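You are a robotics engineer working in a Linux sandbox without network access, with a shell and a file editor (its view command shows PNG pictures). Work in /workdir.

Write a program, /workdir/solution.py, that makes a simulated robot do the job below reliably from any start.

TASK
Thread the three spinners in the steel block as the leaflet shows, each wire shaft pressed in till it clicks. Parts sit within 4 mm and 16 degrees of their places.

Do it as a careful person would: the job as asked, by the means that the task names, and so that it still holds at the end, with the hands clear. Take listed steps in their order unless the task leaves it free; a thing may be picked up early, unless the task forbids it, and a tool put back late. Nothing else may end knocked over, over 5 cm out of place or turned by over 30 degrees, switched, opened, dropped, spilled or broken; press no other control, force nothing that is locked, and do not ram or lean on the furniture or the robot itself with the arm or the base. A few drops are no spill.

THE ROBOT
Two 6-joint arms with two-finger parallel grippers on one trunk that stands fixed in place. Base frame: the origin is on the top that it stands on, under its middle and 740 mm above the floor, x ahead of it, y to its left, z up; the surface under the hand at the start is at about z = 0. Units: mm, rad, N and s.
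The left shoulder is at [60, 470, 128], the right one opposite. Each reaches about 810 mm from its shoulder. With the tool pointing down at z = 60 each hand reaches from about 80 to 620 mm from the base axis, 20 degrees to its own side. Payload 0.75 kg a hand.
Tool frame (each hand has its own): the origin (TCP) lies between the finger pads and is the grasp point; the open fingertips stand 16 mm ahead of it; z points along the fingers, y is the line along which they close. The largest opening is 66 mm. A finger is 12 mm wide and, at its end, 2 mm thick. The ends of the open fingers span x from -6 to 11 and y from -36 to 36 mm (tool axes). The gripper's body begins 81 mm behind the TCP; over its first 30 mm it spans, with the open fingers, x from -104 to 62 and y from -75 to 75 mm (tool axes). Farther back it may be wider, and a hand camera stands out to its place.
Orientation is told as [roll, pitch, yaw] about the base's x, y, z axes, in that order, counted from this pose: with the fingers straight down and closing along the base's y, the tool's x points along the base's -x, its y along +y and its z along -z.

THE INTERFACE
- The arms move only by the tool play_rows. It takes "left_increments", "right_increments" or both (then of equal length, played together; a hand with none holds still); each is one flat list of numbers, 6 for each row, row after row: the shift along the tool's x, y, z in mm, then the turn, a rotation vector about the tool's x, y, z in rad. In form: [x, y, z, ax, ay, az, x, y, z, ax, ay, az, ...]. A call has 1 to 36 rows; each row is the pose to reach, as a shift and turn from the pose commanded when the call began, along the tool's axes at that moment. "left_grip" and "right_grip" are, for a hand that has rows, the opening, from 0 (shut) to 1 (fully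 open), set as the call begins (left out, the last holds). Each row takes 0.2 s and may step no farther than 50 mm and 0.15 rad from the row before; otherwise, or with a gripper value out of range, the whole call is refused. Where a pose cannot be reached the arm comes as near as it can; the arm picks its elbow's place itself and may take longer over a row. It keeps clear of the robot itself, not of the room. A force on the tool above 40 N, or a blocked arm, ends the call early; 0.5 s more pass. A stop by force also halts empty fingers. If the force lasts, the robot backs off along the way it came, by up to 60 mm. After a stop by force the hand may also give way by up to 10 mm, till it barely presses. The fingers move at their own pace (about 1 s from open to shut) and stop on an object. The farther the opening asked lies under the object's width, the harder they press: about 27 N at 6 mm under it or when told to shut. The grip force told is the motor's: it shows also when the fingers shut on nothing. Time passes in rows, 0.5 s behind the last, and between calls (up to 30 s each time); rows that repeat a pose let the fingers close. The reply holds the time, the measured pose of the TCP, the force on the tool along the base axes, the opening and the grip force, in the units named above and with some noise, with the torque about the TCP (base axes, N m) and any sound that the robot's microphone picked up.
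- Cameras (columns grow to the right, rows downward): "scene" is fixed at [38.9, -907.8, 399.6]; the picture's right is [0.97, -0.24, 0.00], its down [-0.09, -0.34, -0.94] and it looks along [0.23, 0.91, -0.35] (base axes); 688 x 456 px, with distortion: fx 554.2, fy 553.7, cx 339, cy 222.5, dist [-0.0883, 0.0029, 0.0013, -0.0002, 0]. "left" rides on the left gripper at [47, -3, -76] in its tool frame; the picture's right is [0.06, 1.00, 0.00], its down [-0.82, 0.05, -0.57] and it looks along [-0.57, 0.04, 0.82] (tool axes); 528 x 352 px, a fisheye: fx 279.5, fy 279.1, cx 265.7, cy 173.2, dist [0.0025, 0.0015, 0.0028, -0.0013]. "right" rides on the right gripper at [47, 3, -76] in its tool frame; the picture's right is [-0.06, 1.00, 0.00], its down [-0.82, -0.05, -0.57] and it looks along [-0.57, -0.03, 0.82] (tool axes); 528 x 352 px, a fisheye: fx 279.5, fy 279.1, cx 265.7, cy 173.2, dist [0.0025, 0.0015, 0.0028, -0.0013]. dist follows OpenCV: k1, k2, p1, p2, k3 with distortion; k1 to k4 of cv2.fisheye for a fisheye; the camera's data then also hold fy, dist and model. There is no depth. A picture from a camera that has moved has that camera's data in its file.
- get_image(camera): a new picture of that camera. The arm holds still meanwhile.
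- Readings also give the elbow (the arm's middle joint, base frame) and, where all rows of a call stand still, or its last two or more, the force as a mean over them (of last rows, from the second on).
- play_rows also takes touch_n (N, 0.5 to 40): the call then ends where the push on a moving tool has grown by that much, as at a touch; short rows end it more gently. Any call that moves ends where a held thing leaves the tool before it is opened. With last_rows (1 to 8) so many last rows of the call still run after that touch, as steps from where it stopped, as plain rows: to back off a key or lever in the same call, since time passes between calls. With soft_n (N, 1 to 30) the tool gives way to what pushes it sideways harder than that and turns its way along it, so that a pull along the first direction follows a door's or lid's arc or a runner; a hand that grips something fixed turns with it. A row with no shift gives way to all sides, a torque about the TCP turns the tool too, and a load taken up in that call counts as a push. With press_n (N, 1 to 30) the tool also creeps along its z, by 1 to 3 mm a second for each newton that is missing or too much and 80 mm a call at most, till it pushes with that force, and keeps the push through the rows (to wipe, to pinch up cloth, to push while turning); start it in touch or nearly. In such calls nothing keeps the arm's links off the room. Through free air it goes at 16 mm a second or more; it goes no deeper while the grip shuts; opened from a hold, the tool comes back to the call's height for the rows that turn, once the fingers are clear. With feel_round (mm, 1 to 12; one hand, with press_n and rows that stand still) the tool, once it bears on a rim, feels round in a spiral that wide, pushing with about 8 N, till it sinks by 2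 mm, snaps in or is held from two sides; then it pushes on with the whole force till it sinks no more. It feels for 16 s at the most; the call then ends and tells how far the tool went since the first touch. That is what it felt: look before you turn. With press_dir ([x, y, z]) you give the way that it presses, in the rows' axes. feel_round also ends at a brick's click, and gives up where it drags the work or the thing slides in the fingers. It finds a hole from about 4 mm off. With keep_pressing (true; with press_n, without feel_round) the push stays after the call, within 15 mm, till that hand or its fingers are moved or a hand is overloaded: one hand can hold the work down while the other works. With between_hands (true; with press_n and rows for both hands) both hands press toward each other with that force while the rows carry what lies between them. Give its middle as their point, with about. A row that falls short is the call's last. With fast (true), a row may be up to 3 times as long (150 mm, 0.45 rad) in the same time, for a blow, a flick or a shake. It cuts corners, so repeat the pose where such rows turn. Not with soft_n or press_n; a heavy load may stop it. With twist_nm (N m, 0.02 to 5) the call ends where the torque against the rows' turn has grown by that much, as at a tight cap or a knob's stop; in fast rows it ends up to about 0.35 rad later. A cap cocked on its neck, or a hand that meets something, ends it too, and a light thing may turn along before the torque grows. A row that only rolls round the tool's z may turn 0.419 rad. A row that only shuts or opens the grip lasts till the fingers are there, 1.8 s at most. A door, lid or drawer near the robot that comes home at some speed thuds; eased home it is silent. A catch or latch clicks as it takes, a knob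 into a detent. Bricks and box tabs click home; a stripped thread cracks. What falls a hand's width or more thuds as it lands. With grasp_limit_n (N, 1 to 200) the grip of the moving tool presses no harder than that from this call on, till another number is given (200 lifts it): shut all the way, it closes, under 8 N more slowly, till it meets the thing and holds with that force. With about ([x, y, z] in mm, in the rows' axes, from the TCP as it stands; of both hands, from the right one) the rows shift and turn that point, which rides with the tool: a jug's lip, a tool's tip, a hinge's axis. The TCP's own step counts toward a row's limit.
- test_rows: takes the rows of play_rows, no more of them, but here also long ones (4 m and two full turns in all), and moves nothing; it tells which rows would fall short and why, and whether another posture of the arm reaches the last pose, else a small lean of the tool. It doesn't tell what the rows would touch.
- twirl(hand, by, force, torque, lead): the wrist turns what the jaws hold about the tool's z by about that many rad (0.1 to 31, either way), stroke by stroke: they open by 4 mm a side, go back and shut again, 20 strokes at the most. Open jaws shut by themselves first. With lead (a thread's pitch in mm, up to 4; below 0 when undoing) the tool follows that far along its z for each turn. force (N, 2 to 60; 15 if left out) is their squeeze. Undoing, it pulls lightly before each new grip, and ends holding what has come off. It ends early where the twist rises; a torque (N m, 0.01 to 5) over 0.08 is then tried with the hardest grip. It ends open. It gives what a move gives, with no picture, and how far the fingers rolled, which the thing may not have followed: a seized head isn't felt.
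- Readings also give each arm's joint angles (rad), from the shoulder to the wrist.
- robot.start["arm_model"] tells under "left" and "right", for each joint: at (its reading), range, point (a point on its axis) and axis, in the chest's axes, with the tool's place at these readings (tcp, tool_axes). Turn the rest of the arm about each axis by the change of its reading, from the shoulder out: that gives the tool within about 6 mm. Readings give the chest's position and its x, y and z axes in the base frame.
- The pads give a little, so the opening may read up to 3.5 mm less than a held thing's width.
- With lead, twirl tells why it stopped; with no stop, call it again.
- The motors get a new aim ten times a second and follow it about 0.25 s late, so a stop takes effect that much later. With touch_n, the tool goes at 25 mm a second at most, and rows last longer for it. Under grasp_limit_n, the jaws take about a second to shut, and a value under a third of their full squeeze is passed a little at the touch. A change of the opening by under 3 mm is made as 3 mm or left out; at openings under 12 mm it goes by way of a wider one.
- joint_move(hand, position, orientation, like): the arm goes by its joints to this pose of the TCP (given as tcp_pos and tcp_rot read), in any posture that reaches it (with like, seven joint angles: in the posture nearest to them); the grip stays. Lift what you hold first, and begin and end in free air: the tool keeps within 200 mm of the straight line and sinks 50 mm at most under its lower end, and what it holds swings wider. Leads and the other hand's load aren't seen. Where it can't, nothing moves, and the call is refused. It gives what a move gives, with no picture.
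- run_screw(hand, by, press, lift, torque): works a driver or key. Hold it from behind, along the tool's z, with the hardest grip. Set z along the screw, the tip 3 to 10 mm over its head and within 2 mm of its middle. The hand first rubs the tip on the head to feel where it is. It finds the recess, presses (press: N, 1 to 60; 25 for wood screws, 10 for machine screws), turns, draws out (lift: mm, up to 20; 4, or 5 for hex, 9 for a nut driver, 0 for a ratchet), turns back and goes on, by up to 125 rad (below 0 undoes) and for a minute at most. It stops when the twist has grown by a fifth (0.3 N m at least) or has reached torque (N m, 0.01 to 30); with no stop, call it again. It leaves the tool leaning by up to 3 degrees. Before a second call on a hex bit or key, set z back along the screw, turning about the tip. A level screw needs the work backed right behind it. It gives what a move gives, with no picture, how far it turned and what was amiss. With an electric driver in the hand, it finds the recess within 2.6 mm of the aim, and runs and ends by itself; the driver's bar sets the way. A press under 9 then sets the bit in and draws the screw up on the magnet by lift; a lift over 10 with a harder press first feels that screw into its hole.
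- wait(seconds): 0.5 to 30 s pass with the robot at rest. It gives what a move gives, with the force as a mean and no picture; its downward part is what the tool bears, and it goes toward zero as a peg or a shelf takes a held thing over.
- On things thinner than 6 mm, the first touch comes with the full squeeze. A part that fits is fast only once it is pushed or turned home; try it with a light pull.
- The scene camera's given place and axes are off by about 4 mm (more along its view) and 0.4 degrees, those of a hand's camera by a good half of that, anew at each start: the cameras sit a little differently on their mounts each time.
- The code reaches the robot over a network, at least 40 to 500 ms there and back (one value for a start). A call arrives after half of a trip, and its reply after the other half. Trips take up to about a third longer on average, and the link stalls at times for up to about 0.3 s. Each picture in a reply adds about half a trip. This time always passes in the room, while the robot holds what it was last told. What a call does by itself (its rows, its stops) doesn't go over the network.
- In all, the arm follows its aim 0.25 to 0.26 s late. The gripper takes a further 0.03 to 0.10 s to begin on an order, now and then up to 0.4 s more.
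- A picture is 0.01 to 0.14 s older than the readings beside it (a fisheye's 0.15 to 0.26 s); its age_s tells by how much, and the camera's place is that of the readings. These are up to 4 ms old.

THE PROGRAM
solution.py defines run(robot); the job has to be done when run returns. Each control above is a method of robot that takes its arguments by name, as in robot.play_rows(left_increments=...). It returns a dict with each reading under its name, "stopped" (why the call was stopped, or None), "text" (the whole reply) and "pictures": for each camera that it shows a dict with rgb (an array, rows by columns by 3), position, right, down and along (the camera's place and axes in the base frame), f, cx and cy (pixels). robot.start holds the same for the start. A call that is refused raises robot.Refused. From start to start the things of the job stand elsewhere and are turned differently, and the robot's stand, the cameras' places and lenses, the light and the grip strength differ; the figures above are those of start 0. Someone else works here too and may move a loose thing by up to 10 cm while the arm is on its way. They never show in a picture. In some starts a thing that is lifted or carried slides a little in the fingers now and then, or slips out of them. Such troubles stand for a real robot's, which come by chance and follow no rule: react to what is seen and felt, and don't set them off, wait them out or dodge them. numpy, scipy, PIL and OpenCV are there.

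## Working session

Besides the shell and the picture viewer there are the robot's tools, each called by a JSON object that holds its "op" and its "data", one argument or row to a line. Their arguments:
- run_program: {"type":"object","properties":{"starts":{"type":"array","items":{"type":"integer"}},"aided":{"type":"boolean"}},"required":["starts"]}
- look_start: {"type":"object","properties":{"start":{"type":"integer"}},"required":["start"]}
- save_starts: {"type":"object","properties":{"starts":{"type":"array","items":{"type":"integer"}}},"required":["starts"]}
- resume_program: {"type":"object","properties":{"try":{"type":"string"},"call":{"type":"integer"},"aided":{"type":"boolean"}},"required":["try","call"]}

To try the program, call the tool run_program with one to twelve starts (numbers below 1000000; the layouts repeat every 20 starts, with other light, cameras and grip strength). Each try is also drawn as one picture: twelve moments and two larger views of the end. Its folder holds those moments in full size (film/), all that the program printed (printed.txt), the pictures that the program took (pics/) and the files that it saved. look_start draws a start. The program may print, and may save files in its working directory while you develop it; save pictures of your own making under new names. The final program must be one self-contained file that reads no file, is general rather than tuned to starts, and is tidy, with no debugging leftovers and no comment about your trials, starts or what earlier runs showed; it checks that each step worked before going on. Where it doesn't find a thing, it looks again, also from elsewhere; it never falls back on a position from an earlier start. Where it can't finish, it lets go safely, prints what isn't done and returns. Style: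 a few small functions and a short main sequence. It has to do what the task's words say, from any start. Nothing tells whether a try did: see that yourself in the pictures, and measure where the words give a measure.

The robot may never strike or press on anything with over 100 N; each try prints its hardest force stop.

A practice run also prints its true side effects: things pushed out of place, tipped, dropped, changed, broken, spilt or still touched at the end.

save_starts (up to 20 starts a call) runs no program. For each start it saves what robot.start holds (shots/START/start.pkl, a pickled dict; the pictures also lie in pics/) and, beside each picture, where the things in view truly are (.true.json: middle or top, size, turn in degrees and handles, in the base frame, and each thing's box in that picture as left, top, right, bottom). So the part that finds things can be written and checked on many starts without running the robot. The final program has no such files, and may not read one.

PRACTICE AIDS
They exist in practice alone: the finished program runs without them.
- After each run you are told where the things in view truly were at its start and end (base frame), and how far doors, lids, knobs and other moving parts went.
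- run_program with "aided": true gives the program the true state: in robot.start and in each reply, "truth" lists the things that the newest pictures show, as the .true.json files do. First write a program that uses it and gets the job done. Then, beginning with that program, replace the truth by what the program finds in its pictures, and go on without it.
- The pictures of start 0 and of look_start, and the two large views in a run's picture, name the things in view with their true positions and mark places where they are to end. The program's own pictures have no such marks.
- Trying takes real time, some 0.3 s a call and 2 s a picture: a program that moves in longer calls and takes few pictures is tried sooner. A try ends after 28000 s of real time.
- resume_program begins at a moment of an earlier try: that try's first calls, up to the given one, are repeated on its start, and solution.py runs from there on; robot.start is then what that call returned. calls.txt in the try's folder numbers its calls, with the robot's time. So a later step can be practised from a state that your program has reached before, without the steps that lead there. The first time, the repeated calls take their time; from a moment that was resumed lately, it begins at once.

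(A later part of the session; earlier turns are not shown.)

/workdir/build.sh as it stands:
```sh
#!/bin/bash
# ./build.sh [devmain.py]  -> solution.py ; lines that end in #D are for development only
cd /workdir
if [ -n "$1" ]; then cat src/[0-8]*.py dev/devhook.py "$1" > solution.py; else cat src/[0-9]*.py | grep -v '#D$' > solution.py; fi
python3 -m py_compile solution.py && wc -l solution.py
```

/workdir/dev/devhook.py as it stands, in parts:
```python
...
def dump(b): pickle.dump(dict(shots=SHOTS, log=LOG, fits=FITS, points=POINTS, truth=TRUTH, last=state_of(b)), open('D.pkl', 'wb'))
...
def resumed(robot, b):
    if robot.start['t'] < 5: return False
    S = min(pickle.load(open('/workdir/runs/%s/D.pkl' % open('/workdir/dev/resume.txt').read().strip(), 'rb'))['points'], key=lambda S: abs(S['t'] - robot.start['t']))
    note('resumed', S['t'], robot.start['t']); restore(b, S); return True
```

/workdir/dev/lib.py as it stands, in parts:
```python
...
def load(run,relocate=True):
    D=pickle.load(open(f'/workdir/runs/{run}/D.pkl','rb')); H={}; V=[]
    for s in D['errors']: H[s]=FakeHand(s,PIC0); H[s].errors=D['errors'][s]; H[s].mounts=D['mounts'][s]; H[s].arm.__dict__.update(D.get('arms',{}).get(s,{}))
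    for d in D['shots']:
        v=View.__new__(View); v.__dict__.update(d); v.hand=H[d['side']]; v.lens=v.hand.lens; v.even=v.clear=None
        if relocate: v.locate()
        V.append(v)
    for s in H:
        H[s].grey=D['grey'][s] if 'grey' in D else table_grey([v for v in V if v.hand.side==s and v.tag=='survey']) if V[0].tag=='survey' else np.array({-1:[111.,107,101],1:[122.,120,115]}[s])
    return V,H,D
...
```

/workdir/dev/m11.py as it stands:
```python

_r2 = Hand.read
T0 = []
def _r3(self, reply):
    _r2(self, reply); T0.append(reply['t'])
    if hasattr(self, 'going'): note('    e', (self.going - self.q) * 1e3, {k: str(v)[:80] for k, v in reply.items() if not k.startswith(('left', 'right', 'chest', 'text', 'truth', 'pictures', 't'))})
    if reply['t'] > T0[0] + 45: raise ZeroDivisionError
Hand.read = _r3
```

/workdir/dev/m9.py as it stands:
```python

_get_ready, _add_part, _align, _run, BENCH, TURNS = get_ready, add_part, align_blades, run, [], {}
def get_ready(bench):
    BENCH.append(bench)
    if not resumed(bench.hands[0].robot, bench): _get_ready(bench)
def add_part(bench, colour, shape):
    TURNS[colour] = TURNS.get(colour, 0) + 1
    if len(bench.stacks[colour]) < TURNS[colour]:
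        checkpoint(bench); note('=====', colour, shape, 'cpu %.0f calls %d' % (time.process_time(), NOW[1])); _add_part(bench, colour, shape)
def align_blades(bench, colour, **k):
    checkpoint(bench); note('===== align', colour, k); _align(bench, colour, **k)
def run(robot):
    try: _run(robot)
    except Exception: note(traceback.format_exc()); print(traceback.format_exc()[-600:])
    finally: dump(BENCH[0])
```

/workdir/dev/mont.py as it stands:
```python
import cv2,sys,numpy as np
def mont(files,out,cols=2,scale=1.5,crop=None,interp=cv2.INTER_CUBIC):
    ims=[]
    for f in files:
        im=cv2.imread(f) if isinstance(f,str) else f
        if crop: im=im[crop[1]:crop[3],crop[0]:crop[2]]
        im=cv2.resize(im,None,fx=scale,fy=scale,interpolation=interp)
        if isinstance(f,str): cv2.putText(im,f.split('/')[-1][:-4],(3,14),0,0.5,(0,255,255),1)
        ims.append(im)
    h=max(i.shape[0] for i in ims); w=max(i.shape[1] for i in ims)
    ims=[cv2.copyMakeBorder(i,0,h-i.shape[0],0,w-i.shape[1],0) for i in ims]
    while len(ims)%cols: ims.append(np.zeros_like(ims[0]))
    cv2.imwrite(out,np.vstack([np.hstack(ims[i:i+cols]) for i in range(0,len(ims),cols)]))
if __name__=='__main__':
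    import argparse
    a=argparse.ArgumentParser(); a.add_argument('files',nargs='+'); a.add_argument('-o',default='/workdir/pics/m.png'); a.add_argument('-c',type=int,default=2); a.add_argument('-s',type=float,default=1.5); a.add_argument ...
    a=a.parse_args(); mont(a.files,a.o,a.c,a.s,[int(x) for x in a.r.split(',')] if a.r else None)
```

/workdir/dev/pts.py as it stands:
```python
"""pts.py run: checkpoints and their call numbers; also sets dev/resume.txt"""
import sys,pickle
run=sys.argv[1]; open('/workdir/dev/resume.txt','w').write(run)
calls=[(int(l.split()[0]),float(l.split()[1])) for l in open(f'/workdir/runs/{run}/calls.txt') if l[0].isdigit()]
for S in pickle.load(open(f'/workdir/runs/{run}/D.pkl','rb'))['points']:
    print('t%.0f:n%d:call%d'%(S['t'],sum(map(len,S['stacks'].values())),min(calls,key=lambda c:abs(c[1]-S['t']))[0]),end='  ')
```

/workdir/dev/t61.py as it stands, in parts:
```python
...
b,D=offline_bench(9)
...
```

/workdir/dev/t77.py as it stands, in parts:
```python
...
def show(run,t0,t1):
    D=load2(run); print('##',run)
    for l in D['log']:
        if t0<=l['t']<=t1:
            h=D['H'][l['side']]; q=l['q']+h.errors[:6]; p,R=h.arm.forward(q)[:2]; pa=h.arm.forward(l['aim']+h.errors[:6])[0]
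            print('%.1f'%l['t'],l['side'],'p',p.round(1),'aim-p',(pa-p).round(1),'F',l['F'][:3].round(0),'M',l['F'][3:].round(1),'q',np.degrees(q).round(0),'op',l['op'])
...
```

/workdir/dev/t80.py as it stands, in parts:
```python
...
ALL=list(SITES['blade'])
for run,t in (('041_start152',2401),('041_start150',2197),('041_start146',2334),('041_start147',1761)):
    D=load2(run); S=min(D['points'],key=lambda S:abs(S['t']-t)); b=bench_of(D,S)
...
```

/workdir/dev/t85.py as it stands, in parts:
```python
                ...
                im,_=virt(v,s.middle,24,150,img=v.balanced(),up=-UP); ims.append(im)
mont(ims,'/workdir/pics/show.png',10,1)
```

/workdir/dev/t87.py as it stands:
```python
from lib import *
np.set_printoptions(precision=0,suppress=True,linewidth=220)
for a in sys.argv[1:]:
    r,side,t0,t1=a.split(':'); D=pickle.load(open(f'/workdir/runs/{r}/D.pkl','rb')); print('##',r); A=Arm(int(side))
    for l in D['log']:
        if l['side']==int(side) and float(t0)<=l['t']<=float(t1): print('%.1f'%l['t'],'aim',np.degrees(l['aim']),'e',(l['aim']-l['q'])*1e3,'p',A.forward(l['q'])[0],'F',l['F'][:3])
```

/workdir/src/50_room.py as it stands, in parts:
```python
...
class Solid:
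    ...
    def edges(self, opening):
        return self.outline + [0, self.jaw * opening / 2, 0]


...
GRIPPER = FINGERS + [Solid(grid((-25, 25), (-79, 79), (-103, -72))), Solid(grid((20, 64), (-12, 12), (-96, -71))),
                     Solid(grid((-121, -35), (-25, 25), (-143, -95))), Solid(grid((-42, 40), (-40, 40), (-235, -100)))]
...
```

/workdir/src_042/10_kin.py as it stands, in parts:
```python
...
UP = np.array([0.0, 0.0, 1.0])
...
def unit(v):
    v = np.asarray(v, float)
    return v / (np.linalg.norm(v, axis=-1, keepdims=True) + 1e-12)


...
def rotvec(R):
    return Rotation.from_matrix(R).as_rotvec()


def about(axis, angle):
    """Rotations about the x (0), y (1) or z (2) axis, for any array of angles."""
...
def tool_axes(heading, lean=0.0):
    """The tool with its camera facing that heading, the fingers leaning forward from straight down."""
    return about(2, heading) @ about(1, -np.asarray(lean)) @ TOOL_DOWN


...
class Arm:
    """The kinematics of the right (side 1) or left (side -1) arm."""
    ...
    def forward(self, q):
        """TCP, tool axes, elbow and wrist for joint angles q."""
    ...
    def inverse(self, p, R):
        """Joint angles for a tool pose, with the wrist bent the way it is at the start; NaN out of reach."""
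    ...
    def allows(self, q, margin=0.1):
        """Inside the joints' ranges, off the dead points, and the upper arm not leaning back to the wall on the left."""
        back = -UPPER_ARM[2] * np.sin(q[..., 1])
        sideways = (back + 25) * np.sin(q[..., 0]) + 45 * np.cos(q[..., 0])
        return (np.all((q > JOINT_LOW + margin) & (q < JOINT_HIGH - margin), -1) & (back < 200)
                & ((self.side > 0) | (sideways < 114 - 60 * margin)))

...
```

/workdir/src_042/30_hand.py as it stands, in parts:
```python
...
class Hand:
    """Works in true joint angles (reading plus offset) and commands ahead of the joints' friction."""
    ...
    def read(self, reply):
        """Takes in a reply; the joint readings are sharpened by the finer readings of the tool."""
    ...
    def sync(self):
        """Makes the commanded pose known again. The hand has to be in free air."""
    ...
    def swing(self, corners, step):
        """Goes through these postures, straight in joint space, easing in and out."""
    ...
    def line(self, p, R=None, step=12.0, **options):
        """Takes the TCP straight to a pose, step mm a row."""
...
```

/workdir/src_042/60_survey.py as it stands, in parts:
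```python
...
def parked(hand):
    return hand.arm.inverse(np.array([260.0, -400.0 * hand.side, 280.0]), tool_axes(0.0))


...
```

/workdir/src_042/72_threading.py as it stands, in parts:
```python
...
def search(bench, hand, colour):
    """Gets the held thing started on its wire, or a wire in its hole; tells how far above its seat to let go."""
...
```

{"op": "resume_program", "data": {
  "try": "042_start171",
  "call": 62,
  "aided": true
}}

```text
start 171: the program crashed; ended at 181 s after 23 calls; force stops 0; side effects: none; picture: runs/043_start171/film.png
truly, at the start (base frame, mm): steel threading block middle [259.0, -56.0, 11.0], turned -155.0 degrees; spinner skirt middle [135.0, 120.0, 12.0], turned 119.0 degrees; brass bullet weight middle [283.0, 147.0, 13.0], turned 64.0 degrees; spinner bead middle [254.0, -336.0, 26.0], turned -91.0 degrees; spinner bead middle [255.0, -244.0, 26.0], turned -91.0 degrees; spinner blade middle [360.0, -348.0, 17.0], turned 11.0 degrees; spinner bead middle [307.0, -267.0, 26.0], turned -91.0 degrees; spinner skirt middle [346.0, 202.0, 36.0], turned 14.0 degrees; brass bullet weight middle [243.0, 211.0, 25.0], turned -18.0 degrees; spinner bead middle [306.0, -313.0, 26.0], turned -91.0 degrees; spinner blade middle [246.0, -403.0, 5.0], turned -4.0 degrees; spinner bead middle [256.0, -198.0, 26.0], turned -91.0 degrees; spinner skirt middle [406.0, 435.0, 12.0], turned -178.0 degrees; brass bullet weight middle [249.0, 285.0, 25.0], turned -57.0 degrees; spinner bead middle [308.0, -221.0, 26.0], turned -91.0 degrees; spinner blade middle [348.0, -212.0, 17.0], turned 170.0 degrees
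truly, at the end (base frame, mm): steel threading block middle [259.0, -56.0, 11.0], turned -155.0 degrees; spinner skirt middle [135.0, 120.0, 12.0], turned 119.0 degrees; brass bullet weight middle [283.0, 147.0, 13.0], turned 64.0 degrees; spinner bead middle [254.0, -336.0, 26.0], turned -91.0 degrees; spinner bead middle [255.0, -244.0, 26.0], turned -91.0 degrees; spinner blade middle [360.0, -348.0, 17.0], turned 11.0 degrees; spinner bead middle [307.0, -267.0, 26.0], turned -91.0 degrees; spinner skirt middle [346.0, 202.0, 36.0], turned 14.0 degrees; brass bullet weight middle [243.0, 211.0, 25.0], turned -18.0 degrees; spinner bead middle [306.0, -313.0, 26.0], turned -91.0 degrees; spinner blade middle [246.0, -403.0, 5.0], turned -4.0 degrees; spinner bead middle [256.0, -198.0, 26.0], turned -91.0 degrees; spinner skirt middle [406.0, 435.0, 12.0], turned -178.0 degrees; brass bullet weight middle [249.0, 285.0, 25.0], turned -57.0 degrees; spinner bead middle [308.0, -221.0, 26.0], turned -91.0 degrees; spinner blade middle [348.0, -212.0, 17.0], turned 170.0 degrees
Traceback (most recent call last):
  File "solution.py", line 2163, in run
    get_ready(bench)
    ~~~~~~~~~^^^^^^^
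  File "solution.py", line 2037, in get_ready
    views = survey(bench.hands)
  File "solution.py", line 1148, in survey
    views += room.pictures_from(np.where(fine[:, None], varied, plain))
             ~~~~~~~~~~~~~~~~~~^^^^^^^^^^^^^^^^^^^^^^^^^^^^^^^^^^^^^^^^
  File "solution.py", line 655, in pictures_from
    self.travel(q)
    ~~~~~~~~~~~^^^
  File "solution.py", line 648, in travel
    return self.hand.swing(way, step)
           ~~~~~~~~~~~~~~~^^^^^^^^^^^
  File "solution.py", line 363, in swing
    self.follow(np.array([np.interp(share / share[-1] * rows[-1], rows, q) for q in dense.T]).T)
    ~~~~~~~~~~~^^^^^^^^^^^^^^^^^^^^^^^^^^^^^^^^^^^^^^^^^^^^^^^^^^^^^^^^^^^^^^^^^^^^^^^^^^^^^^^^^
  File "solution.py", line 344, in follow
    self.send([np.where(abs(first) > 8e-4, taken_up, self.aim)] + aims + [aim] * hold, **options)
    ~~~~~~~~~^^^^^^^^^^^^^^^^^^^^^^^^^^^^^^^^^^^^^^^^^^^^^^^^^^^^^^^^^^^^^^^^^^^^^^^^^^^^^^^^^^^^
  File "solution.py", line 315, in send
    self.play(part, **options)
    ~~~~~~~~~^^^^^^^^^^^^^^^^^
  File "solution.py", line 323, in play
    self.call(self.robot.play_rows, **{self.name + '_increments': rows.ravel().tolist()}, **options)
    ~~~~~~~~~^^^^^^^^^^^^^^^^^^^^^^^^^^^^^^^^^^^^^^^^^^^^^^^^^^^^^^^^^^^^^^^^^^^^^^^^^^^^^^^^^^^^^^^
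  File "solution.py", line 294, in call
    self.read(control(**arguments))
    ~~~~~~~~~^^^^^^^^^^^^^^^^^^^^^^
  File "solution.py", line 2233, in _r3
    if reply['t'] > T0[0] + 45: raise ZeroDivisionError
                                ^^^^^^^^^^^^^^^^^^^^^^^
ZeroDivisionError
```

```bash
cd /workdir; cat dev/m9.py dev/m11.py > /tmp/m.py; ./build.sh /tmp/m.py; head -c 600 runs/043_start171/log.txt
```

```text
2249 solution.py
  138     e [ 1.6 -0.7 -1.7  2.2 -1.2 -4.7] {'stopped': 'None'}
  140     e [-2.5 -2.0  1.1  1.6 -1.9 -1.4] {'stopped': 'None'}
  144     e [ 1.7 -5.9 -6.6  0.7 -6.3 -4.6] {'stopped': 'None'}
  149     e [  3.4  -3.8 -15.6  -3.8   5.5   5.1] {'stopped': 'None'}
  152     e [  1.2 -37.1  -0.6  -5.1   2.4   2.1] {'stopped': 'None'}
  157     e [ -3.1 -23.5   0.0   5.7 -12.2   4.0] {'stopped': 'None'}
  160     e [-3.8 -3.9 -2.9  2.6  4.2 -4.1] {'stopped': 'None'}
  164     e [  1.8 -42.2  -3.4  -1.2   5.2   4.5] {'stopped': 'None'}
  168     e [ -2.1 -34.8  -2.0   3.7  -0.8  -4.7] {'stopped': 'N
```

{"op": "resume_program", "data": {
  "try": "042_start171",
  "call": 62
}}

```text
start 171: the program ran to its end; ended at 182 s after 16 calls; force stops 0; side effects: none; picture: runs/044_start171/film.png
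truly, at the start (base frame, mm): steel threading block middle [259.0, -56.0, 11.0], turned -155.0 degrees; spinner skirt middle [135.0, 120.0, 12.0], turned 119.0 degrees; brass bullet weight middle [283.0, 147.0, 13.0], turned 64.0 degrees; spinner bead middle [254.0, -336.0, 26.0], turned -91.0 degrees; spinner bead middle [255.0, -244.0, 26.0], turned -91.0 degrees; spinner blade middle [360.0, -348.0, 17.0], turned 11.0 degrees; spinner bead middle [307.0, -267.0, 26.0], turned -91.0 degrees; spinner skirt middle [346.0, 202.0, 36.0], turned 14.0 degrees; brass bullet weight middle [243.0, 211.0, 25.0], turned -18.0 degrees; spinner bead middle [306.0, -313.0, 26.0], turned -91.0 degrees; spinner blade middle [246.0, -403.0, 5.0], turned -4.0 degrees; spinner bead middle [256.0, -198.0, 26.0], turned -91.0 degrees; spinner skirt middle [406.0, 435.0, 12.0], turned -178.0 degrees; brass bullet weight middle [249.0, 285.0, 25.0], turned -57.0 degrees; spinner bead middle [308.0, -221.0, 26.0], turned -91.0 degrees; spinner blade middle [348.0, -212.0, 17.0], turned 170.0 degrees
truly, at the end (base frame, mm): steel threading block middle [259.0, -56.0, 11.0], turned -155.0 degrees; spinner skirt middle [135.0, 120.0, 12.0], turned 119.0 degrees; brass bullet weight middle [283.0, 147.0, 13.0], turned 64.0 degrees; spinner bead middle [254.0, -336.0, 26.0], turned -91.0 degrees; spinner bead middle [255.0, -244.0, 26.0], turned -91.0 degrees; spinner blade middle [360.0, -348.0, 17.0], turned 11.0 degrees; spinner bead middle [307.0, -267.0, 26.0], turned -91.0 degrees; spinner skirt middle [346.0, 202.0, 36.0], turned 14.0 degrees; brass bullet weight middle [243.0, 211.0, 25.0], turned -18.0 degrees; spinner bead middle [306.0, -313.0, 26.0], turned -91.0 degrees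; spinner blade middle [246.0, -403.0, 5.0], turned -4.0 degrees; spinner bead middle [256.0, -198.0, 26.0], turned -91.0 degrees; spinner skirt middle [406.0, 435.0, 12.0], turned -178.0 degrees; brass bullet weight middle [249.0, 285.0, 25.0], turned -57.0 degrees; spinner bead middle [308.0, -221.0, 26.0], turned -91.0 degrees; spinner blade middle [348.0, -212.0, 17.0], turned 170.0 degrees
 315, in send
    self.play(part, **options)
    ~~~~~~~~~^^^^^^^^^^^^^^^^^
  File "solution.py", line 323, in play
    self.call(self.robot.play_rows, **{self.name + '_increments': rows.ravel().tolist()}, **options)
    ~~~~~~~~~^^^^^^^^^^^^^^^^^^^^^^^^^^^^^^^^^^^^^^^^^^^^^^^^^^^^^^^^^^^^^^^^^^^^^^^^^^^^^^^^^^^^^^^
  File "solution.py", line 294, in call
    self.read(control(**arguments))
    ~~~~~~~~~^^^^^^^^^^^^^^^^^^^^^^
  File "solution.py", line 2248, in _r3
    if reply['t'] > T0[0] + 45: raise ZeroDivisionError
                                ^^^^^^^^^^^^^^^^^^^^^^^
ZeroDivisionError
```

```bash
cd /workdir; head -30 runs/044_start171/log.txt | cut -c1-420
```

```text
  134 resumed 134.2 134.2
  134 ===== orange steel wire cpu 1 calls 1
  134  plan left steel wire at [401.6 312.8  33.7] tilt 1 cost 1.9 w8 op20 lean 45 slant 44 pad [ 8.0 16.0]
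  136     e [-1.8 -5.1 -6.5  2.1 -1.4 -1.6] {'stopped': 'None'}
  142    >> left hand out of reach, approached as far as the arm can: row 23 (row 23: joint 5 at its end (1 is at the shoulder); short by 10.0 mm and 0.122 rad)
  142     e [  -8.7  116.5  236.0  -63.4 -270.6 -335.5] {'stopped': 'None'}
  143    >> left hand out of reach, approached as far as the arm can: row 1 (row 1: joint 5 at its end (1 is at the shoulder); short by 40.0 mm and 0.052 rad)
  143     e [-109.2   83.4  374.2 -141.4 -313.3 -468.7] {'stopped': 'None'}
  143   sharpen steel wire score 0.20 match 0.67 moved [-1.5 -0.9  0.0] turned 0.6 tilt 0.0 low 30.7 #0
  143   replanned left steel wire at [399.9 311.8  33.7] tilt 0 cost 2.0 w8 op20 lean 45 slant 45 pad [ 8.0 16.0]
  146    >> left hand out of reach, approached as far as the arm can: row 1 (row 1: joint 5 at its end (1 is at the shoulder); short by 35.0 mm and 0.035 rad)
  146     e [ -82.8   32.7  474.2 -119.0 -375.8 -486.6] {'stopped': 'None'}
  147    >> left hand out of reach, approached as far as the arm can: row 1 (row 1: joint 5 at its end (1 is at the shoulder); short by 36.0 mm and 0.035 rad)
  147     e [ -82.2   59.9  522.1 -137.9 -404.9 -509.1] {'stopped': 'None'}
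  148    >> left hand out of reach, approached as far as the arm can: row 1 (row 1: joint 5 at its end (1 is at the shoulder); short by 44.0 mm and 0.052 rad)
  148     e [ -75.4   55.5  559.7 -139.6 -429.4 -518.5] {'stopped': 'None'}
  149    >> left hand out of reach, approached as far as the arm can: row 1 (row 1: joint 5 at its end (1 is at the shoulder); short by 36.0 mm and 0.035 rad)
  149     e [ -38.5  -16.5  363.2  -98.9 -233.6 -292.9] {'stopped': 'None'}
  153     e [ -38.1   75.0  214.0  -53.9 -207.4 -226.5] {'stopped': 'None'}
  158     e [ -36.9   78.0  205.9  -52.3 -201.7 -225.4] {'stopped': 'None'}
  163     e [ -39.2   80.4  207.2  -50.6 -201.1 -229.6] {'stopped': 'None'}
  168     e [ -39.0   80.9  208.2  -46.9 -200.6 -226.9] {'stopped': 'None'}
  172     e [ -37.1   83.2  210.2  -51.9 -204.3 -225.9] {'stopped': 'None'}
  177     e [ -36.5   83.1  203.0  -54.5 -199.1 -230.7] {'stopped': 'None'}
  182     e [ -36.6   84.5  209.9  -52.6 -200.3 -225.9] {'stopped': 'None'}
  182 Traceback (most recent call last):
  File "solution.py", line 2239, in run
    try: _run(robot)
         ~~~~^^^^^^^
  File "solution.py", line 2164, in run
```

```bash
cd /workdir; cat > dev/m12.py <<'E'

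def run(robot):
    hands = Hand(robot, 'left'), Hand(robot, 'right')
    for h in hands: h.sync()
    for h in hands: h.swing([parked(h)], 36)
    rng, out = np.random.default_rng(1), []
    for h in hands:
        A = h.as_read; p0, R0 = A.forward(h.aim)[:2]
        goals = [np.radians(g) for g in ([(-19, -8, 152, 38, 53, 46), (49, 32, 72, 19, 27, -21), (56, 30, 70, 3, 38, -3)] if h.side > 0 else [(21, -12, 149, 8, 64, -159)])]
        while len(goals) < 220:
            a, r, z = rng.uniform(-0.9, 1.5), rng.uniform(60, 230), rng.uniform(10, 150)
            p = A.shoulder * [1, 1, 0] + [r * np.cos(a), h.side * r * np.sin(a), z]
            q = A.inverse(p, tool_axes(rng.uniform(0, 2 * np.pi), rng.uniform(-1.1, 1.1)) @ about(0, rng.normal() * 0.15))
            if A.allows(q, 0.06): goals.append(q)
        for g in goals:
            p, R = A.forward(g)[:2]
            out_dir = unit((p - A.shoulder) * [1, 1, 0])
            via = A.inverse(p + 110 * out_dir + 60 * UP, R)
            if not A.allows(via, 0.0) or abs(via - g).max() > 1.5: via = (g + h.aim) / 2
            path = np.vstack([np.linspace(h.aim, via, 16)[1:], np.linspace(via, g, 22)[1:]])
            p, R = A.forward(path)[:2]
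            rows = np.hstack([(p - p0) @ R0, rotvec(R0.T @ R)])
            try: text = robot.test_rows(**{h.name + '_increments': rows.ravel().tolist()})['text']
            except robot.Refused as why: text = 'refused %s' % why
            out.append((h.side, path, text))
    pickle.dump(out, open('D.pkl', 'wb'))
    for o in out[:3] + out[220:221]: print(o[2][:400])
E
./build.sh dev/m12.py; grep -n "def parked" -A8 src/60_survey.py
```

```text
2253 solution.py
12:def parked(hand):
13-    return hand.arm.inverse(np.array([260.0, -400.0 * hand.side, 280.0]), tool_axes(0.0))
14-
15-
16-def survey_postures(hand, poses):
17-    x, y, heading, lean = poses.T
18-    places = np.c_[x, y * hand.side, np.full(len(x), SURVEY_HEIGHT)]
19-    return hand.arm.inverse(places, tool_axes(np.radians(heading * hand.side), np.radians(lean)))
20-
```

{"op": "run_program", "data": {
  "starts": [171]
}}

```text
start 171: the program ran to its end; ended at 152 s after 444 calls; force stops 0; side effects: none; picture: runs/045_start171/film.png
truly, at the start (base frame, mm): steel threading block middle [259.0, -56.0, 11.0], turned -155.0 degrees; spinner skirt middle [135.0, 120.0, 12.0], turned 119.0 degrees; brass bullet weight middle [283.0, 147.0, 13.0], turned 64.0 degrees; spinner bead middle [254.0, -336.0, 26.0], turned -91.0 degrees; spinner bead middle [255.0, -244.0, 26.0], turned -91.0 degrees; spinner blade middle [360.0, -348.0, 17.0], turned 11.0 degrees; spinner bead middle [307.0, -267.0, 26.0], turned -91.0 degrees; spinner skirt middle [346.0, 202.0, 36.0], turned 14.0 degrees; brass bullet weight middle [243.0, 211.0, 25.0], turned -18.0 degrees; spinner bead middle [306.0, -313.0, 26.0], turned -91.0 degrees; spinner blade middle [246.0, -403.0, 5.0],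 turned -4.0 degrees; spinner bead middle [256.0, -198.0, 26.0], turned -91.0 degrees; spinner skirt middle [406.0, 435.0, 12.0], turned -178.0 degrees; brass bullet weight middle [249.0, 285.0, 25.0], turned -57.0 degrees; spinner bead middle [308.0, -221.0, 26.0], turned -91.0 degrees; spinner blade middle [348.0, -212.0, 17.0], turned 170.0 degrees
truly, at the end (base frame, mm): steel threading block middle [259.0, -56.0, 11.0], turned -155.0 degrees; spinner skirt middle [135.0, 120.0, 12.0], turned 119.0 degrees; brass bullet weight middle [283.0, 147.0, 13.0], turned 64.0 degrees; spinner bead middle [254.0, -336.0, 26.0], turned -91.0 degrees; spinner bead middle [255.0, -244.0, 26.0], turned -91.0 degrees; spinner blade middle [360.0, -348.0, 17.0], turned 11.0 degrees; spinner bead middle [307.0, -267.0, 26.0], turned -91.0 degrees; spinner skirt middle [346.0, 202.0, 36.0], turned 14.0 degrees; brass bullet weight middle [243.0, 211.0, 25.0], turned -18.0 degrees; spinner bead middle [306.0, -313.0, 26.0], turned -91.0 degrees; spinner blade middle [246.0, -403.0, 5.0], turned -4.0 degrees; spinner bead middle [256.0, -198.0, 26.0], turned -91.0 degrees; spinner skirt middle [406.0, 435.0, 12.0], turned -178.0 degrees; brass bullet weight middle [249.0, 285.0, 25.0], turned -57.0 degrees; spinner bead middle [308.0, -221.0, 26.0], turned -91.0 degrees; spinner blade middle [348.0, -212.0, 17.0], turned 170.0 degrees
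left hand would fall short: row 35, 36 (row 35: the arm would meet the robot's body; short by 3.0 mm and 0.0 rad; no clear posture reaches the last pose from here)
every row is in reach
left hand would fall short: row 25, 26, 27, 28, 29, 30, 31, 32, 33, 34, 35, 36 (row 25: the arm would meet the robot's body; short by 6.0 mm and 0.0 rad; no clear posture reaches the last pose from here; it does with the tool turned by [-0.349, 0.105, -0.384] rad about the base axes)
every row is in reach
```

```bash
cd /workdir/dev; cat > t88.py <<'E'
from lib import *
import re
from collections import Counter
O=pickle.load(open('/workdir/runs/045_start171/D.pkl','rb'))
for o in O[220:223]: print(o[2][:200])
C=Counter(); bad=[]; good=[]
for side,path,text in O:
    m=re.search(r'\(row (\d+): ([^;]*);',text)
    C[m[2] if m else text[:30]]+=1
    k=int(m[1])-1 if m else 36
    if m and 'body' in m[2]: bad.append((side,path[k],path[k-1]))
    good+=[(side,q) for q in path[max(k-6,0):k]]
print(C)
def pts(side,q,op=66):
    A=Arm(side); p,R,e,w=A.forward(q); out=[]
    for s in GRIPPER:
        P=(p+s.edges(op)@R.T-A.shoulder*[1,1,0])*[1,side,1]; out.append(P)
    return out
pickle.dump((bad,good),open('/tmp/sc.pkl','wb'))
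im=np.full((700,1400,3),255,np.uint8)
for side,q,q0 in bad:
    P=np.vstack(pts(side,q)); r=np.hypot(P[:,0],P[:,1]); r[P[:,2]>260]=999; k=r.argmin()
    cv2.circle(im,(int(350-P[k,1]*2),int(450-P[k,0]*2)),3,(0,0,255),-1); cv2.circle(im,(int(800+r[k]*2),int(650-P[k,2]*2)),3,(0,0,255),-1)
for side,q in good:
    P=np.vstack(pts(side,q)); r=np.hypot(P[:,0],P[:,1]); r[P[:,2]>260]=999; k=r.argmin()
    cv2.circle(im,(int(350-P[k,1]*2),int(450-P[k,0]*2)),1,(0,140,0),-1); cv2.circle(im,(int(800+r[k]*2),int(650-P[k,2]*2)),1,(0,140,0),-1)
cv2.circle(im,(350,450),140,(0,0,0),1); cv2.line(im,(800,0),(800,700),0); cv2.line(im,(1000,0),(1000,700),0);cv2.line(im,(800,650),(1400,650),0);cv2.line(im,(800,450),(1400,450),0)
cv2.imwrite('/workdir/pics/show.png',im)
E
python3 t88.py
```

```text
every row is in reach
every row is in reach
every row is in reach
Counter({'every row is in reach': 235, "the arm would meet the robot's body": 169, 'joint 6 at its end (1 is at the shoulder)': 36})
```

View /workdir/pics/show.png

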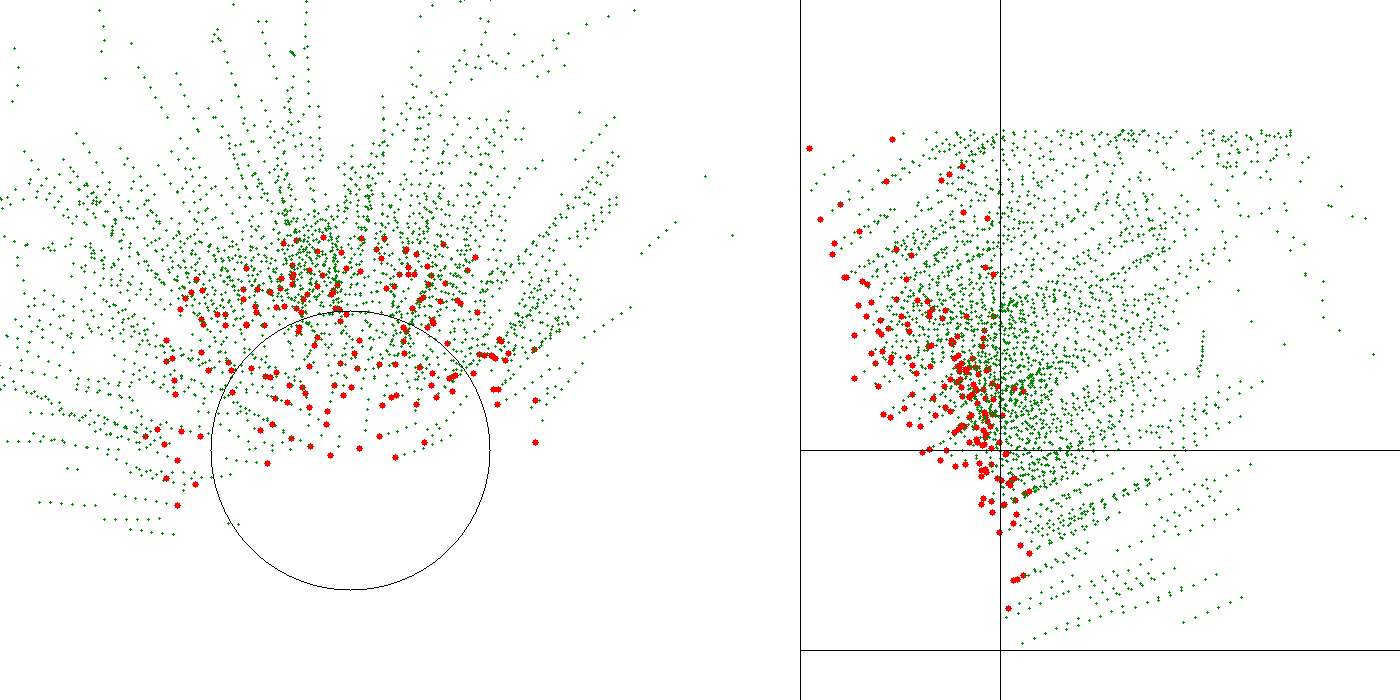

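```bash
cd /workdir; python3 - <<'E'
s=open('dev/devhook.py').read()
s=s.replace("""S = min(pickle.load(open('/workdir/runs/%s/D.pkl' % open('/workdir/dev/resume.txt').read().strip(), 'rb'))['points'], key""","""S = min([S for run in open('/workdir/dev/resume.txt').read().split() for S in pickle.load(open('/workdir/runs/%s/D.pkl' % run, 'rb'))['points']], key""")
open('dev/devhook.py','w').write(s)
E
cd dev; python3 pts.py 042_start168 | tr -s ' ' '\n' | tail -13 | tr '\n' ' '; echo "042_start168 042_start171" > resume.txt; cd ..; sed -i 's/T0\[0\] + 45/T0[0] + (55 if T0[0] < 2200 else 170)/' dev/m11.py; cat dev/m9.py dev/m11.py > /tmp/m.py; ./build.sh /tmp/m.py; cd dev; python3 t87.py 042_start168:1:2590:2662 | cut -c1-150
```

```text
t1594:n12:call692 t1770:n13:call768 t1839:n13:call791 t2384:n14:call984 t2454:n14:call1003 t2564:n15:call1052 t2685:n16:call1105 t2789:n17:call1150 t2906:n18:call1196 t3036:n18:call1243 t3320:n19:call1373 t3334:n19:call1378 t3348:n19:call1383 2249 solution.py
## 042_start168
2592.9 aim [  -7.  -10.  149.   36.   71. -145.] e [ -8.  12.   1.   4.  -2. -10.] p [ 201. -375.   58.] F [ 0. -0.  7.]
2595.1 aim [  -5.   -9.  150.   37.   69. -146.] e [-0.  7.  1.  3. -0. -9.] p [ 199. -371.   50.] F [ 2. -3.  7.]
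2597.2 aim [  -4.   -8.  151.   38.   67. -146.] e [ 0.  6.  2.  2.  1. -8.] p [ 197. -367.   44.] F [ 1. -2.  7.]
2598.6 aim [  -3.   -8.  152.   39.   66. -147.] e [ 10.  12.   8.  10. -12.  -8.] p [ 196. -366.   42.] F [ 2. -2.  8.]
2600.1 aim [  -2.   -7.  153.   39.   64. -147.] e [ 27.  21.  19.  25. -35. -13.] p [ 196. -366.   42.] F [-1.  1.  5.]
2602.2 aim [  -3.   -8.  152.   39.   65. -147.] e [ 23.  10.  11.  17. -29.  -7.] p [ 195. -367.   43.] F [-3.  2.  0.]
2604.6 aim [  -3.  -11.  151.   38.   68. -145.] e [ 27.  -3.   7.  15. -31.   2.] p [ 196. -368.   55.] F [  2.   1. -12.]
2606.8 aim [  -4.  -12.  151.   38.   68. -144.] e [ 25.   0.  20.  22. -34.  -1.] p [ 197. -369.   59.] F [ 7. -1. -5.]
2609.9 aim [  -4.  -15.  149.   36.   73. -142.] e [ 27.  -3.   8.  18. -25.   0.] p [ 197. -371.   76.] F [  3.   2. -11.]
2612.5 aim [  -4.  -14.  150.   37.   73. -141.] e [ 27.  15.  21.  23. -33.   1.] p [ 195. -369.   76.] F [ 3. -2.  5.]
2620.8 aim [54. 31. 61.  4. 48. -3.] e [ 14.  11. -10.  -3. -17.  13.] p [ 427.   41.  188.] F [-13. -18.  -5.]
2624.0 aim [52. 42. 47.  6. 51. -6.] e [ 15.   7.  -5.  -8. -24.  19.] p [ 470.   62.  162.] F [-16. -20.  -5.]
2627.8 aim [61. 34. 56. -2. 49.  6.] e [ 10. -35.  -2.  -2. -15.  11.] p [ 387.   91.  164.] F [ 7. 11. -3.]
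2631.5 aim [56. 28. 61.  4. 49. -3.] e [  5. -40.  16.   4. -30.  -2.] p [ 406.   57.  195.] F [ 14.  22.   4.]
2633.5 aim [56. 28. 63.  3. 47. -3.] e [ 11. -37.   8.  -8. -24.  14.] p [ 406.   55.  189.] F [ 15.  22.   4.]
2635.5 aim [56. 28. 63.  3. 46. -2.] e [ 11. -37.   5.  -4. -22.  18.] p [ 407.   54.  186.] F [ 10.  14.   0.]
2637.4 aim [56. 28. 64.  4. 46. -2.] e [ 11. -35.   7.  -7. -21.  18.] p [ 405.   56.  186.] F [ 13.  19.   4.]
2639.4 aim [56. 30. 62.  3. 47. -2.] e [ 11.   4.  -4. -12. -22.  18.] p [ 406.   55.  190.] F [-12. -17.  -6.]
2641.3 aim [56. 30. 64.  3. 46. -2.] e [ 11.   4.   6.  -7. -21.  17.] p [ 407.   55.  186.] F [ 3.  4.  5.]
2643.3 aim [56. 30. 62.  4. 47. -2.] e [ 10.   4.  -7.   2. -18.  16.] p [ 406.   55.  188.] F [-11. -17.  -6.]
2645.3 aim [56. 30. 64.  3. 46. -2.] e [ 10.   4.   8. -10. -27.  15.] p [ 406.   55.  186.] F [ 1.  5.  6.]
2647.2 aim [56. 30. 62.  3. 46. -2.] e [ 11.   3. -11. -12. -18.  16.] p [ 407.   57.  188.] F [-4. -6. -1.]
2649.2 aim [56. 30. 64.  3. 46. -2.] e [  9.   3.   3.  -4. -16.  16.] p [ 407.   56.  185.] F [ 4.  5.  6.]
2651.6 aim [56. 30. 64.  4. 45. -2.] e [ 11.   4.   4.  -6. -20.  17.] p [ 406.   56.  181.] F [ 0.  0.  4.]
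2653.8 aim [56. 30. 65.  3. 44. -2.] e [ 11.   4.   1. -13. -15.  22.] p [ 407.   55.  177.] F [ 4.  5.  6.]
2655.9 aim [56. 31. 66.  3. 43. -2.] e [ 10.   6.  -3. -12. -13.  20.] p [ 406.   55.  173.] F [ 3.  5.  5.]
2658.0 aim [57. 28. 66.  3. 43. -2.] e [ 16. -37.   7.  -6. -21.  14.] p [ 406.   55.  172.] F [ 6.  6. -8.]
2660.2 aim [55. 30. 65.  4. 43. -4.] e [ -3.   5.  -9.  -3. -15.  12.] p [ 407.   55.  174.] F [-12. -14.  -6.]
2661.9 aim [56. 30. 66.  3. 43. -3.] e [  8.   5.   5.  -7. -15.  12.] p [ 406.   55.  173.] F [ 6.  7.  6.]
```

{"op": "resume_program", "data": {
  "try": "042_start171",
  "call": 843,
  "aided": true
}}

```text
start 171: the program ran to its end; ended at 2187 s after 24 calls; force stops 0; side effects: none; picture: runs/046_start171/film.png
truly, at the start (base frame, mm): steel threading block middle [259.0, -56.0, 11.0], turned -155.0 degrees; spinner skirt middle [135.0, 120.0, 12.0], turned 119.0 degrees; brass bullet weight middle [283.0, 147.0, 13.0], turned 64.0 degrees; spinner bead middle [254.0, -336.0, 26.0], turned -91.0 degrees; spinner bead middle [255.0, -244.0, 26.0], turned -91.0 degrees; spinner blade middle [360.0, -348.0, 17.0], turned 11.0 degrees; spinner bead middle [307.0, -267.0, 26.0], turned -91.0 degrees; spinner skirt middle [346.0, 202.0, 36.0], turned 14.0 degrees; brass bullet weight middle [243.0, 211.0, 25.0], turned -18.0 degrees; spinner bead middle [306.0, -313.0, 26.0], turned -91.0 degrees; spinner blade middle [246.0, -403.0, 5.0], turned -4.0 degrees; spinner bead middle [256.0, -198.0, 26.0], turned -91.0 degrees; spinner skirt middle [406.0, 435.0, 12.0], turned -178.0 degrees; brass bullet weight middle [249.0, 285.0, 25.0], turned -57.0 degrees; spinner bead middle [308.0, -221.0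, 26.0], turned -91.0 degrees; spinner blade middle [348.0, -212.0, 17.0], turned 170.0 degrees
truly, at the end (base frame, mm): steel threading block middle [259.0, -56.0, 11.0], turned -155.0 degrees; spinner skirt middle [345.0, -16.0, 53.0], turned 170.0 degrees; brass bullet weight middle [259.0, -57.0, 90.0], turned -92.0 degrees; spinner bead middle [253.0, -336.0, 26.0], turned -91.0 degrees; spinner bead middle [255.0, -244.0, 26.0], turned -91.0 degrees; spinner blade middle [360.0, -348.0, 17.0], turned 11.0 degrees; spinner bead middle [307.0, -267.0, 26.0], turned -91.0 degrees; spinner skirt middle [259.0, -56.0, 53.0], turned 148.0 degrees; brass bullet weight middle [345.0, -17.0, 90.0], turned -141.0 degrees; spinner bead middle [259.0, -57.0, 109.0], turned -144.0 degrees; spinner blade middle [246.0, -403.0, 5.0], turned -4.0 degrees; spinner bead middle [256.0, -198.0, 26.0], turned -91.0 degrees; spinner skirt middle [173.0, -97.0, 53.0], turned 16.0 degrees; brass bullet weight middle [172.0, -97.0, 90.0], turned -180.0 degrees; spinner bead middle [173.0, -96.0, 109.0], turned 90.0 degrees; spinner blade middle [347.0, -212.0, 17.0], turned 170.0 degrees
Trouble: something holds the hand back
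~~~~^^^^^^^^^^^^^^^^^
  File "solution.py", line 323, in play
    self.call(self.robot.play_rows, **{self.name + '_increments': rows.ravel().tolist()}, **options)
    ~~~~~~~~~^^^^^^^^^^^^^^^^^^^^^^^^^^^^^^^^^^^^^^^^^^^^^^^^^^^^^^^^^^^^^^^^^^^^^^^^^^^^^^^^^^^^^^^
  File "solution.py", line 294, in call
    self.read(control(**arguments))
    ~~~~~~~~~^^^^^^^^^^^^^^^^^^^^^^
  File "solution.py", line 2248, in _r3
    if reply['t'] > T0[0] + (55 if T0[0] < 2200 else 170): raise ZeroDivisionError
                                                           ^^^^^^^^^^^^^^^^^^^^^^^
ZeroDivisionError
```

```bash
cd /workdir; head -32 runs/046_start171/log.txt | cut -c1-260
```

```text
 2130 resumed 2129.8 2129.8
 2130 ===== orange gold blade cpu 2 calls 1
 2130  plan right gold blade at [ 247.4 -419.9    2.0] tilt 49 cost 4.9 w8 op21 lean 20 slant 29 pad [ 2.5 14.5]
 2134     e [ -6.8 -16.5  -4.5   2.8  -1.6  -6.7] {'stopped': 'None'}
 2138     e [-3.3  4.0 -2.2  2.8 -4.9  4.3] {'stopped': 'None'}
 2142     e [-3.1  7.2 -1.6 -0.3  8.2 -1.1] {'stopped': 'None'}
 2142   sharpen gold blade score 0.59 match 0.68 moved [ 0.1 -1.0 -0.8] turned 0.8 tilt 49.6 low -1.9 #0
 2142   replanned right gold blade at [ 247.5 -420.9    1.0] tilt 50 cost 4.9 w8 op21 lean 20 slant 30 pad [ 2.5 14.5]
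 2146     e [ 0.8 -8.4 -5.7 -3.5  0.7  1.5] {'stopped': 'None'}
 2148     e [ 4.6  2.2 -0.3 -2.2 -2.4  6.2] {'stopped': 'None'}
 2150    >> right hand out of reach, approached as far as the arm can: row 3 (row 3: the arm would meet the robot's body; short by 5.0 mm and 0.0 rad)
 2150     e [ 17.2  19.0   7.9   9.1 -24.3   6.0] {'stopped': 'None'}
 2151    >> right hand out of reach, approached as far as the arm can: row 2 (row 2: the arm would meet the robot's body; short by 3.0 mm and 0.0 rad)
 2151     e [ 33.3  40.5  21.1  32.5 -54.9 -14.4] {'stopped': 'None'}
 2153    >> right hand out of reach, approached as far as the arm can: row 3 (row 3: the arm would meet the robot's body; short by 3.0 mm and 0.0 rad)
 2153     e [ 56.0  65.6  33.6  57.1 -99.3 -25.1] {'stopped': 'None'}
 2155     e [ 50.5  64.1  37.1  55.9 -98.7 -21.4] {'stopped': 'None'}
 2157     e [  61.0   74.8   33.3   58.7 -103.0  -20.8] {'stopped': 'None'}
 2160     e [  58.5   69.2   31.5   60.6 -106.1  -20.5] {'stopped': 'None'}
 2162     e [  58.5   72.2   37.5   60.3 -106.3  -20.5] {'stopped': 'None'}
 2164     e [  62.6   66.7   34.3   58.0 -103.9  -16.7] {'stopped': 'None'}
 2167     e [  57.7   73.9   37.0   63.2 -105.3  -26.3] {'stopped': 'None'}
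 2167 !!!!! something holds the hand back ['attempt', 'fetch', 'pick_up', 'close_on', 'home_in']
 2168     e [ 54.1  50.9  25.1  53.9 -99.1 -19.3] {'stopped': 'None'}
 2174     e [ 68.0 -18.9  55.5   2.0 -79.1  38.0] {'stopped': 'None'}
 2175     e [ 60.9 -20.0  47.3  -0.4 -69.4  44.7] {'stopped': 'None'}
 2180     e [  4.5   3.8 -16.3  -2.9  -0.7  -3.7] {'stopped': 'None'}
 2181     e [  4.1  -6.0 -11.9  -3.8   1.2   3.2] {'stopped': 'None'}
 2182     e [  3.7  -5.8 -10.9  -3.6  -0.7   3.0] {'stopped': 'None'}
 2184     e [ 2.5  3.2  0.4 -2.2 -3.8  1.9] {'stopped': 'None'}
 2186     e [ 3.1  2.3 -1.1 -1.8 -1.4  3.6] {'stopped': 'None'}
 2186 Traceback (most recent call last):
```

```bash
cd /workdir/dev; cat > t89.py <<'E'
from lib import *
bad,good=pickle.load(open('/tmp/sc.pkl','rb'))
np.set_printoptions(precision=0,suppress=True,linewidth=220)
def pts(side,q,op=66):
    A=Arm(side); p,R,e,w=A.forward(q)
    return [(p+s.edges(op)@R.T-A.shoulder*[1,1,0])*[1,side,1] for s in GRIPPER]
for run,side,t in (('042_start171',1,2161.3),('042_start168',1,2600.1),('041_start152',-1,1070.4)):
    D=pickle.load(open(f'/workdir/runs/{run}/D.pkl','rb')); l=min([l for l in D['log'] if l['side']==side],key=lambda l:abs(l['t']-t)); err=D['last']['hands'][side]['errors'][:6]
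    print(run,'err',np.degrees(err).round(1).tolist(),np.degrees(l['q']))
    for q in (l['q'],l['q']+err):
        print('   ',[P[np.hypot(P[:,0],P[:,1]).argmin()].round().tolist() for P in pts(side,q,l['op'])])
# which solid is nearest for the refused postures
for k in range(len(GRIPPER)):
    f=lambda S:np.array([[np.hypot(P[:,0],P[:,1]).min(),P[np.hypot(P[:,0],P[:,1]).argmin(),2]] for P in [pts(s[0],s[1])[k] for s in S]])
    g=f(good); print(k,'good min r by z',[g[(g[:,1]>z)&(g[:,1]<z+40),0].min(initial=999).round() for z in range(0,280,40)])
E
python3 t89.py
```

```text
042_start171 err [-0.4, -0.1, 0.1, -1.0, -0.7, 1.5] [-21. -11. 151.  36.  56.  47.]
    [[194.0, -16.0, 64.0], [135.0, -4.0, 95.0], [209.0, -5.0, 61.0], [133.0, -1.0, 61.0], [106.0, -2.0, 94.0], [173.0, -0.0, 125.0], [157.0, -46.0, 96.0], [145.0, -2.0, 128.0]]
    [[194.0, -3.0, 46.0], [134.0, -6.0, 94.0], [207.0, -22.0, 52.0], [131.0, -16.0, 53.0], [105.0, -3.0, 94.0], [173.0, -3.0, 124.0], [156.0, -49.0, 96.0], [145.0, -3.0, 127.0]]
042_start168 err [0.8, 0.3, -0.6, -1.9, -0.0, -0.5] [  -4.   -8.  152.   38.   66. -146.]
    [[100.0, 57.0, 117.0], [158.0, 87.0, 117.0], [99.0, 54.0, 74.0], [172.0, 92.0, 74.0], [78.0, 42.0, 113.0], [153.0, 43.0, 82.0], [129.0, 61.0, 201.0], [115.0, 55.0, 145.0]]
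    [[101.0, 54.0, 115.0], [158.0, 87.0, 115.0], [97.0, 57.0, 109.0], [167.0, 98.0, 110.0], [80.0, 38.0, 111.0], [155.0, 42.0, 82.0], [122.0, 73.0, 149.0], [116.0, 53.0, 144.0]]
041_start152 err [-0.2, 0.2, -0.2, 2.1, -1.3, -2.1] [  21.  -13.  147.    7.   67. -159.]
    [[110.0, 84.0, 27.0], [114.0, 28.0, 98.0], [108.0, 101.0, 89.0], [104.0, 17.0, 93.0], [118.0, -6.0, 120.0], [163.0, 59.0, 100.0], [40.0, 55.0, 174.0], [115.0, 35.0, 150.0]]
    [[113.0, 92.0, 26.0], [118.0, 24.0, 118.0], [111.0, 106.0, 89.0], [107.0, 23.0, 89.0], [121.0, -1.0, 115.0], [166.0, 64.0, 99.0], [42.0, 56.0, 171.0], [117.0, 38.0, 148.0]]
0 good min r by z [np.float64(103.0), np.float64(104.0), np.float64(56.0), np.float64(38.0), np.float64(41.0), np.float64(40.0), np.float64(93.0)]
1 good min r by z [np.float64(110.0), np.float64(104.0), np.float64(66.0), np.float64(21.0), np.float64(31.0), np.float64(27.0), np.float64(45.0)]
2 good min r by z [np.float64(123.0), np.float64(96.0), np.float64(54.0), np.float64(42.0), np.float64(26.0), np.float64(43.0), np.float64(139.0)]
3 good min r by z [np.float64(243.0), np.float64(96.0), np.float64(71.0), np.float64(32.0), np.float64(24.0), np.float64(16.0), np.float64(50.0)]
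4 good min r by z [np.float64(999.0), np.float64(105.0), np.float64(50.0), np.float64(42.0), np.float64(28.0), np.float64(21.0), np.float64(26.0)]
5 good min r by z [np.float64(208.0), np.float64(114.0), np.float64(90.0), np.float64(82.0), np.float64(58.0), np.float64(31.0), np.float64(51.0)]
6 good min r by z [np.float64(169.0), np.float64(154.0), np.float64(99.0), np.float64(32.0), np.float64(46.0), np.float64(6.0), np.float64(17.0)]
7 good min r by z [np.float64(999.0), np.float64(139.0), np.float64(76.0), np.float64(81.0), np.float64(64.0), np.float64(48.0), np.float64(52.0)]
```

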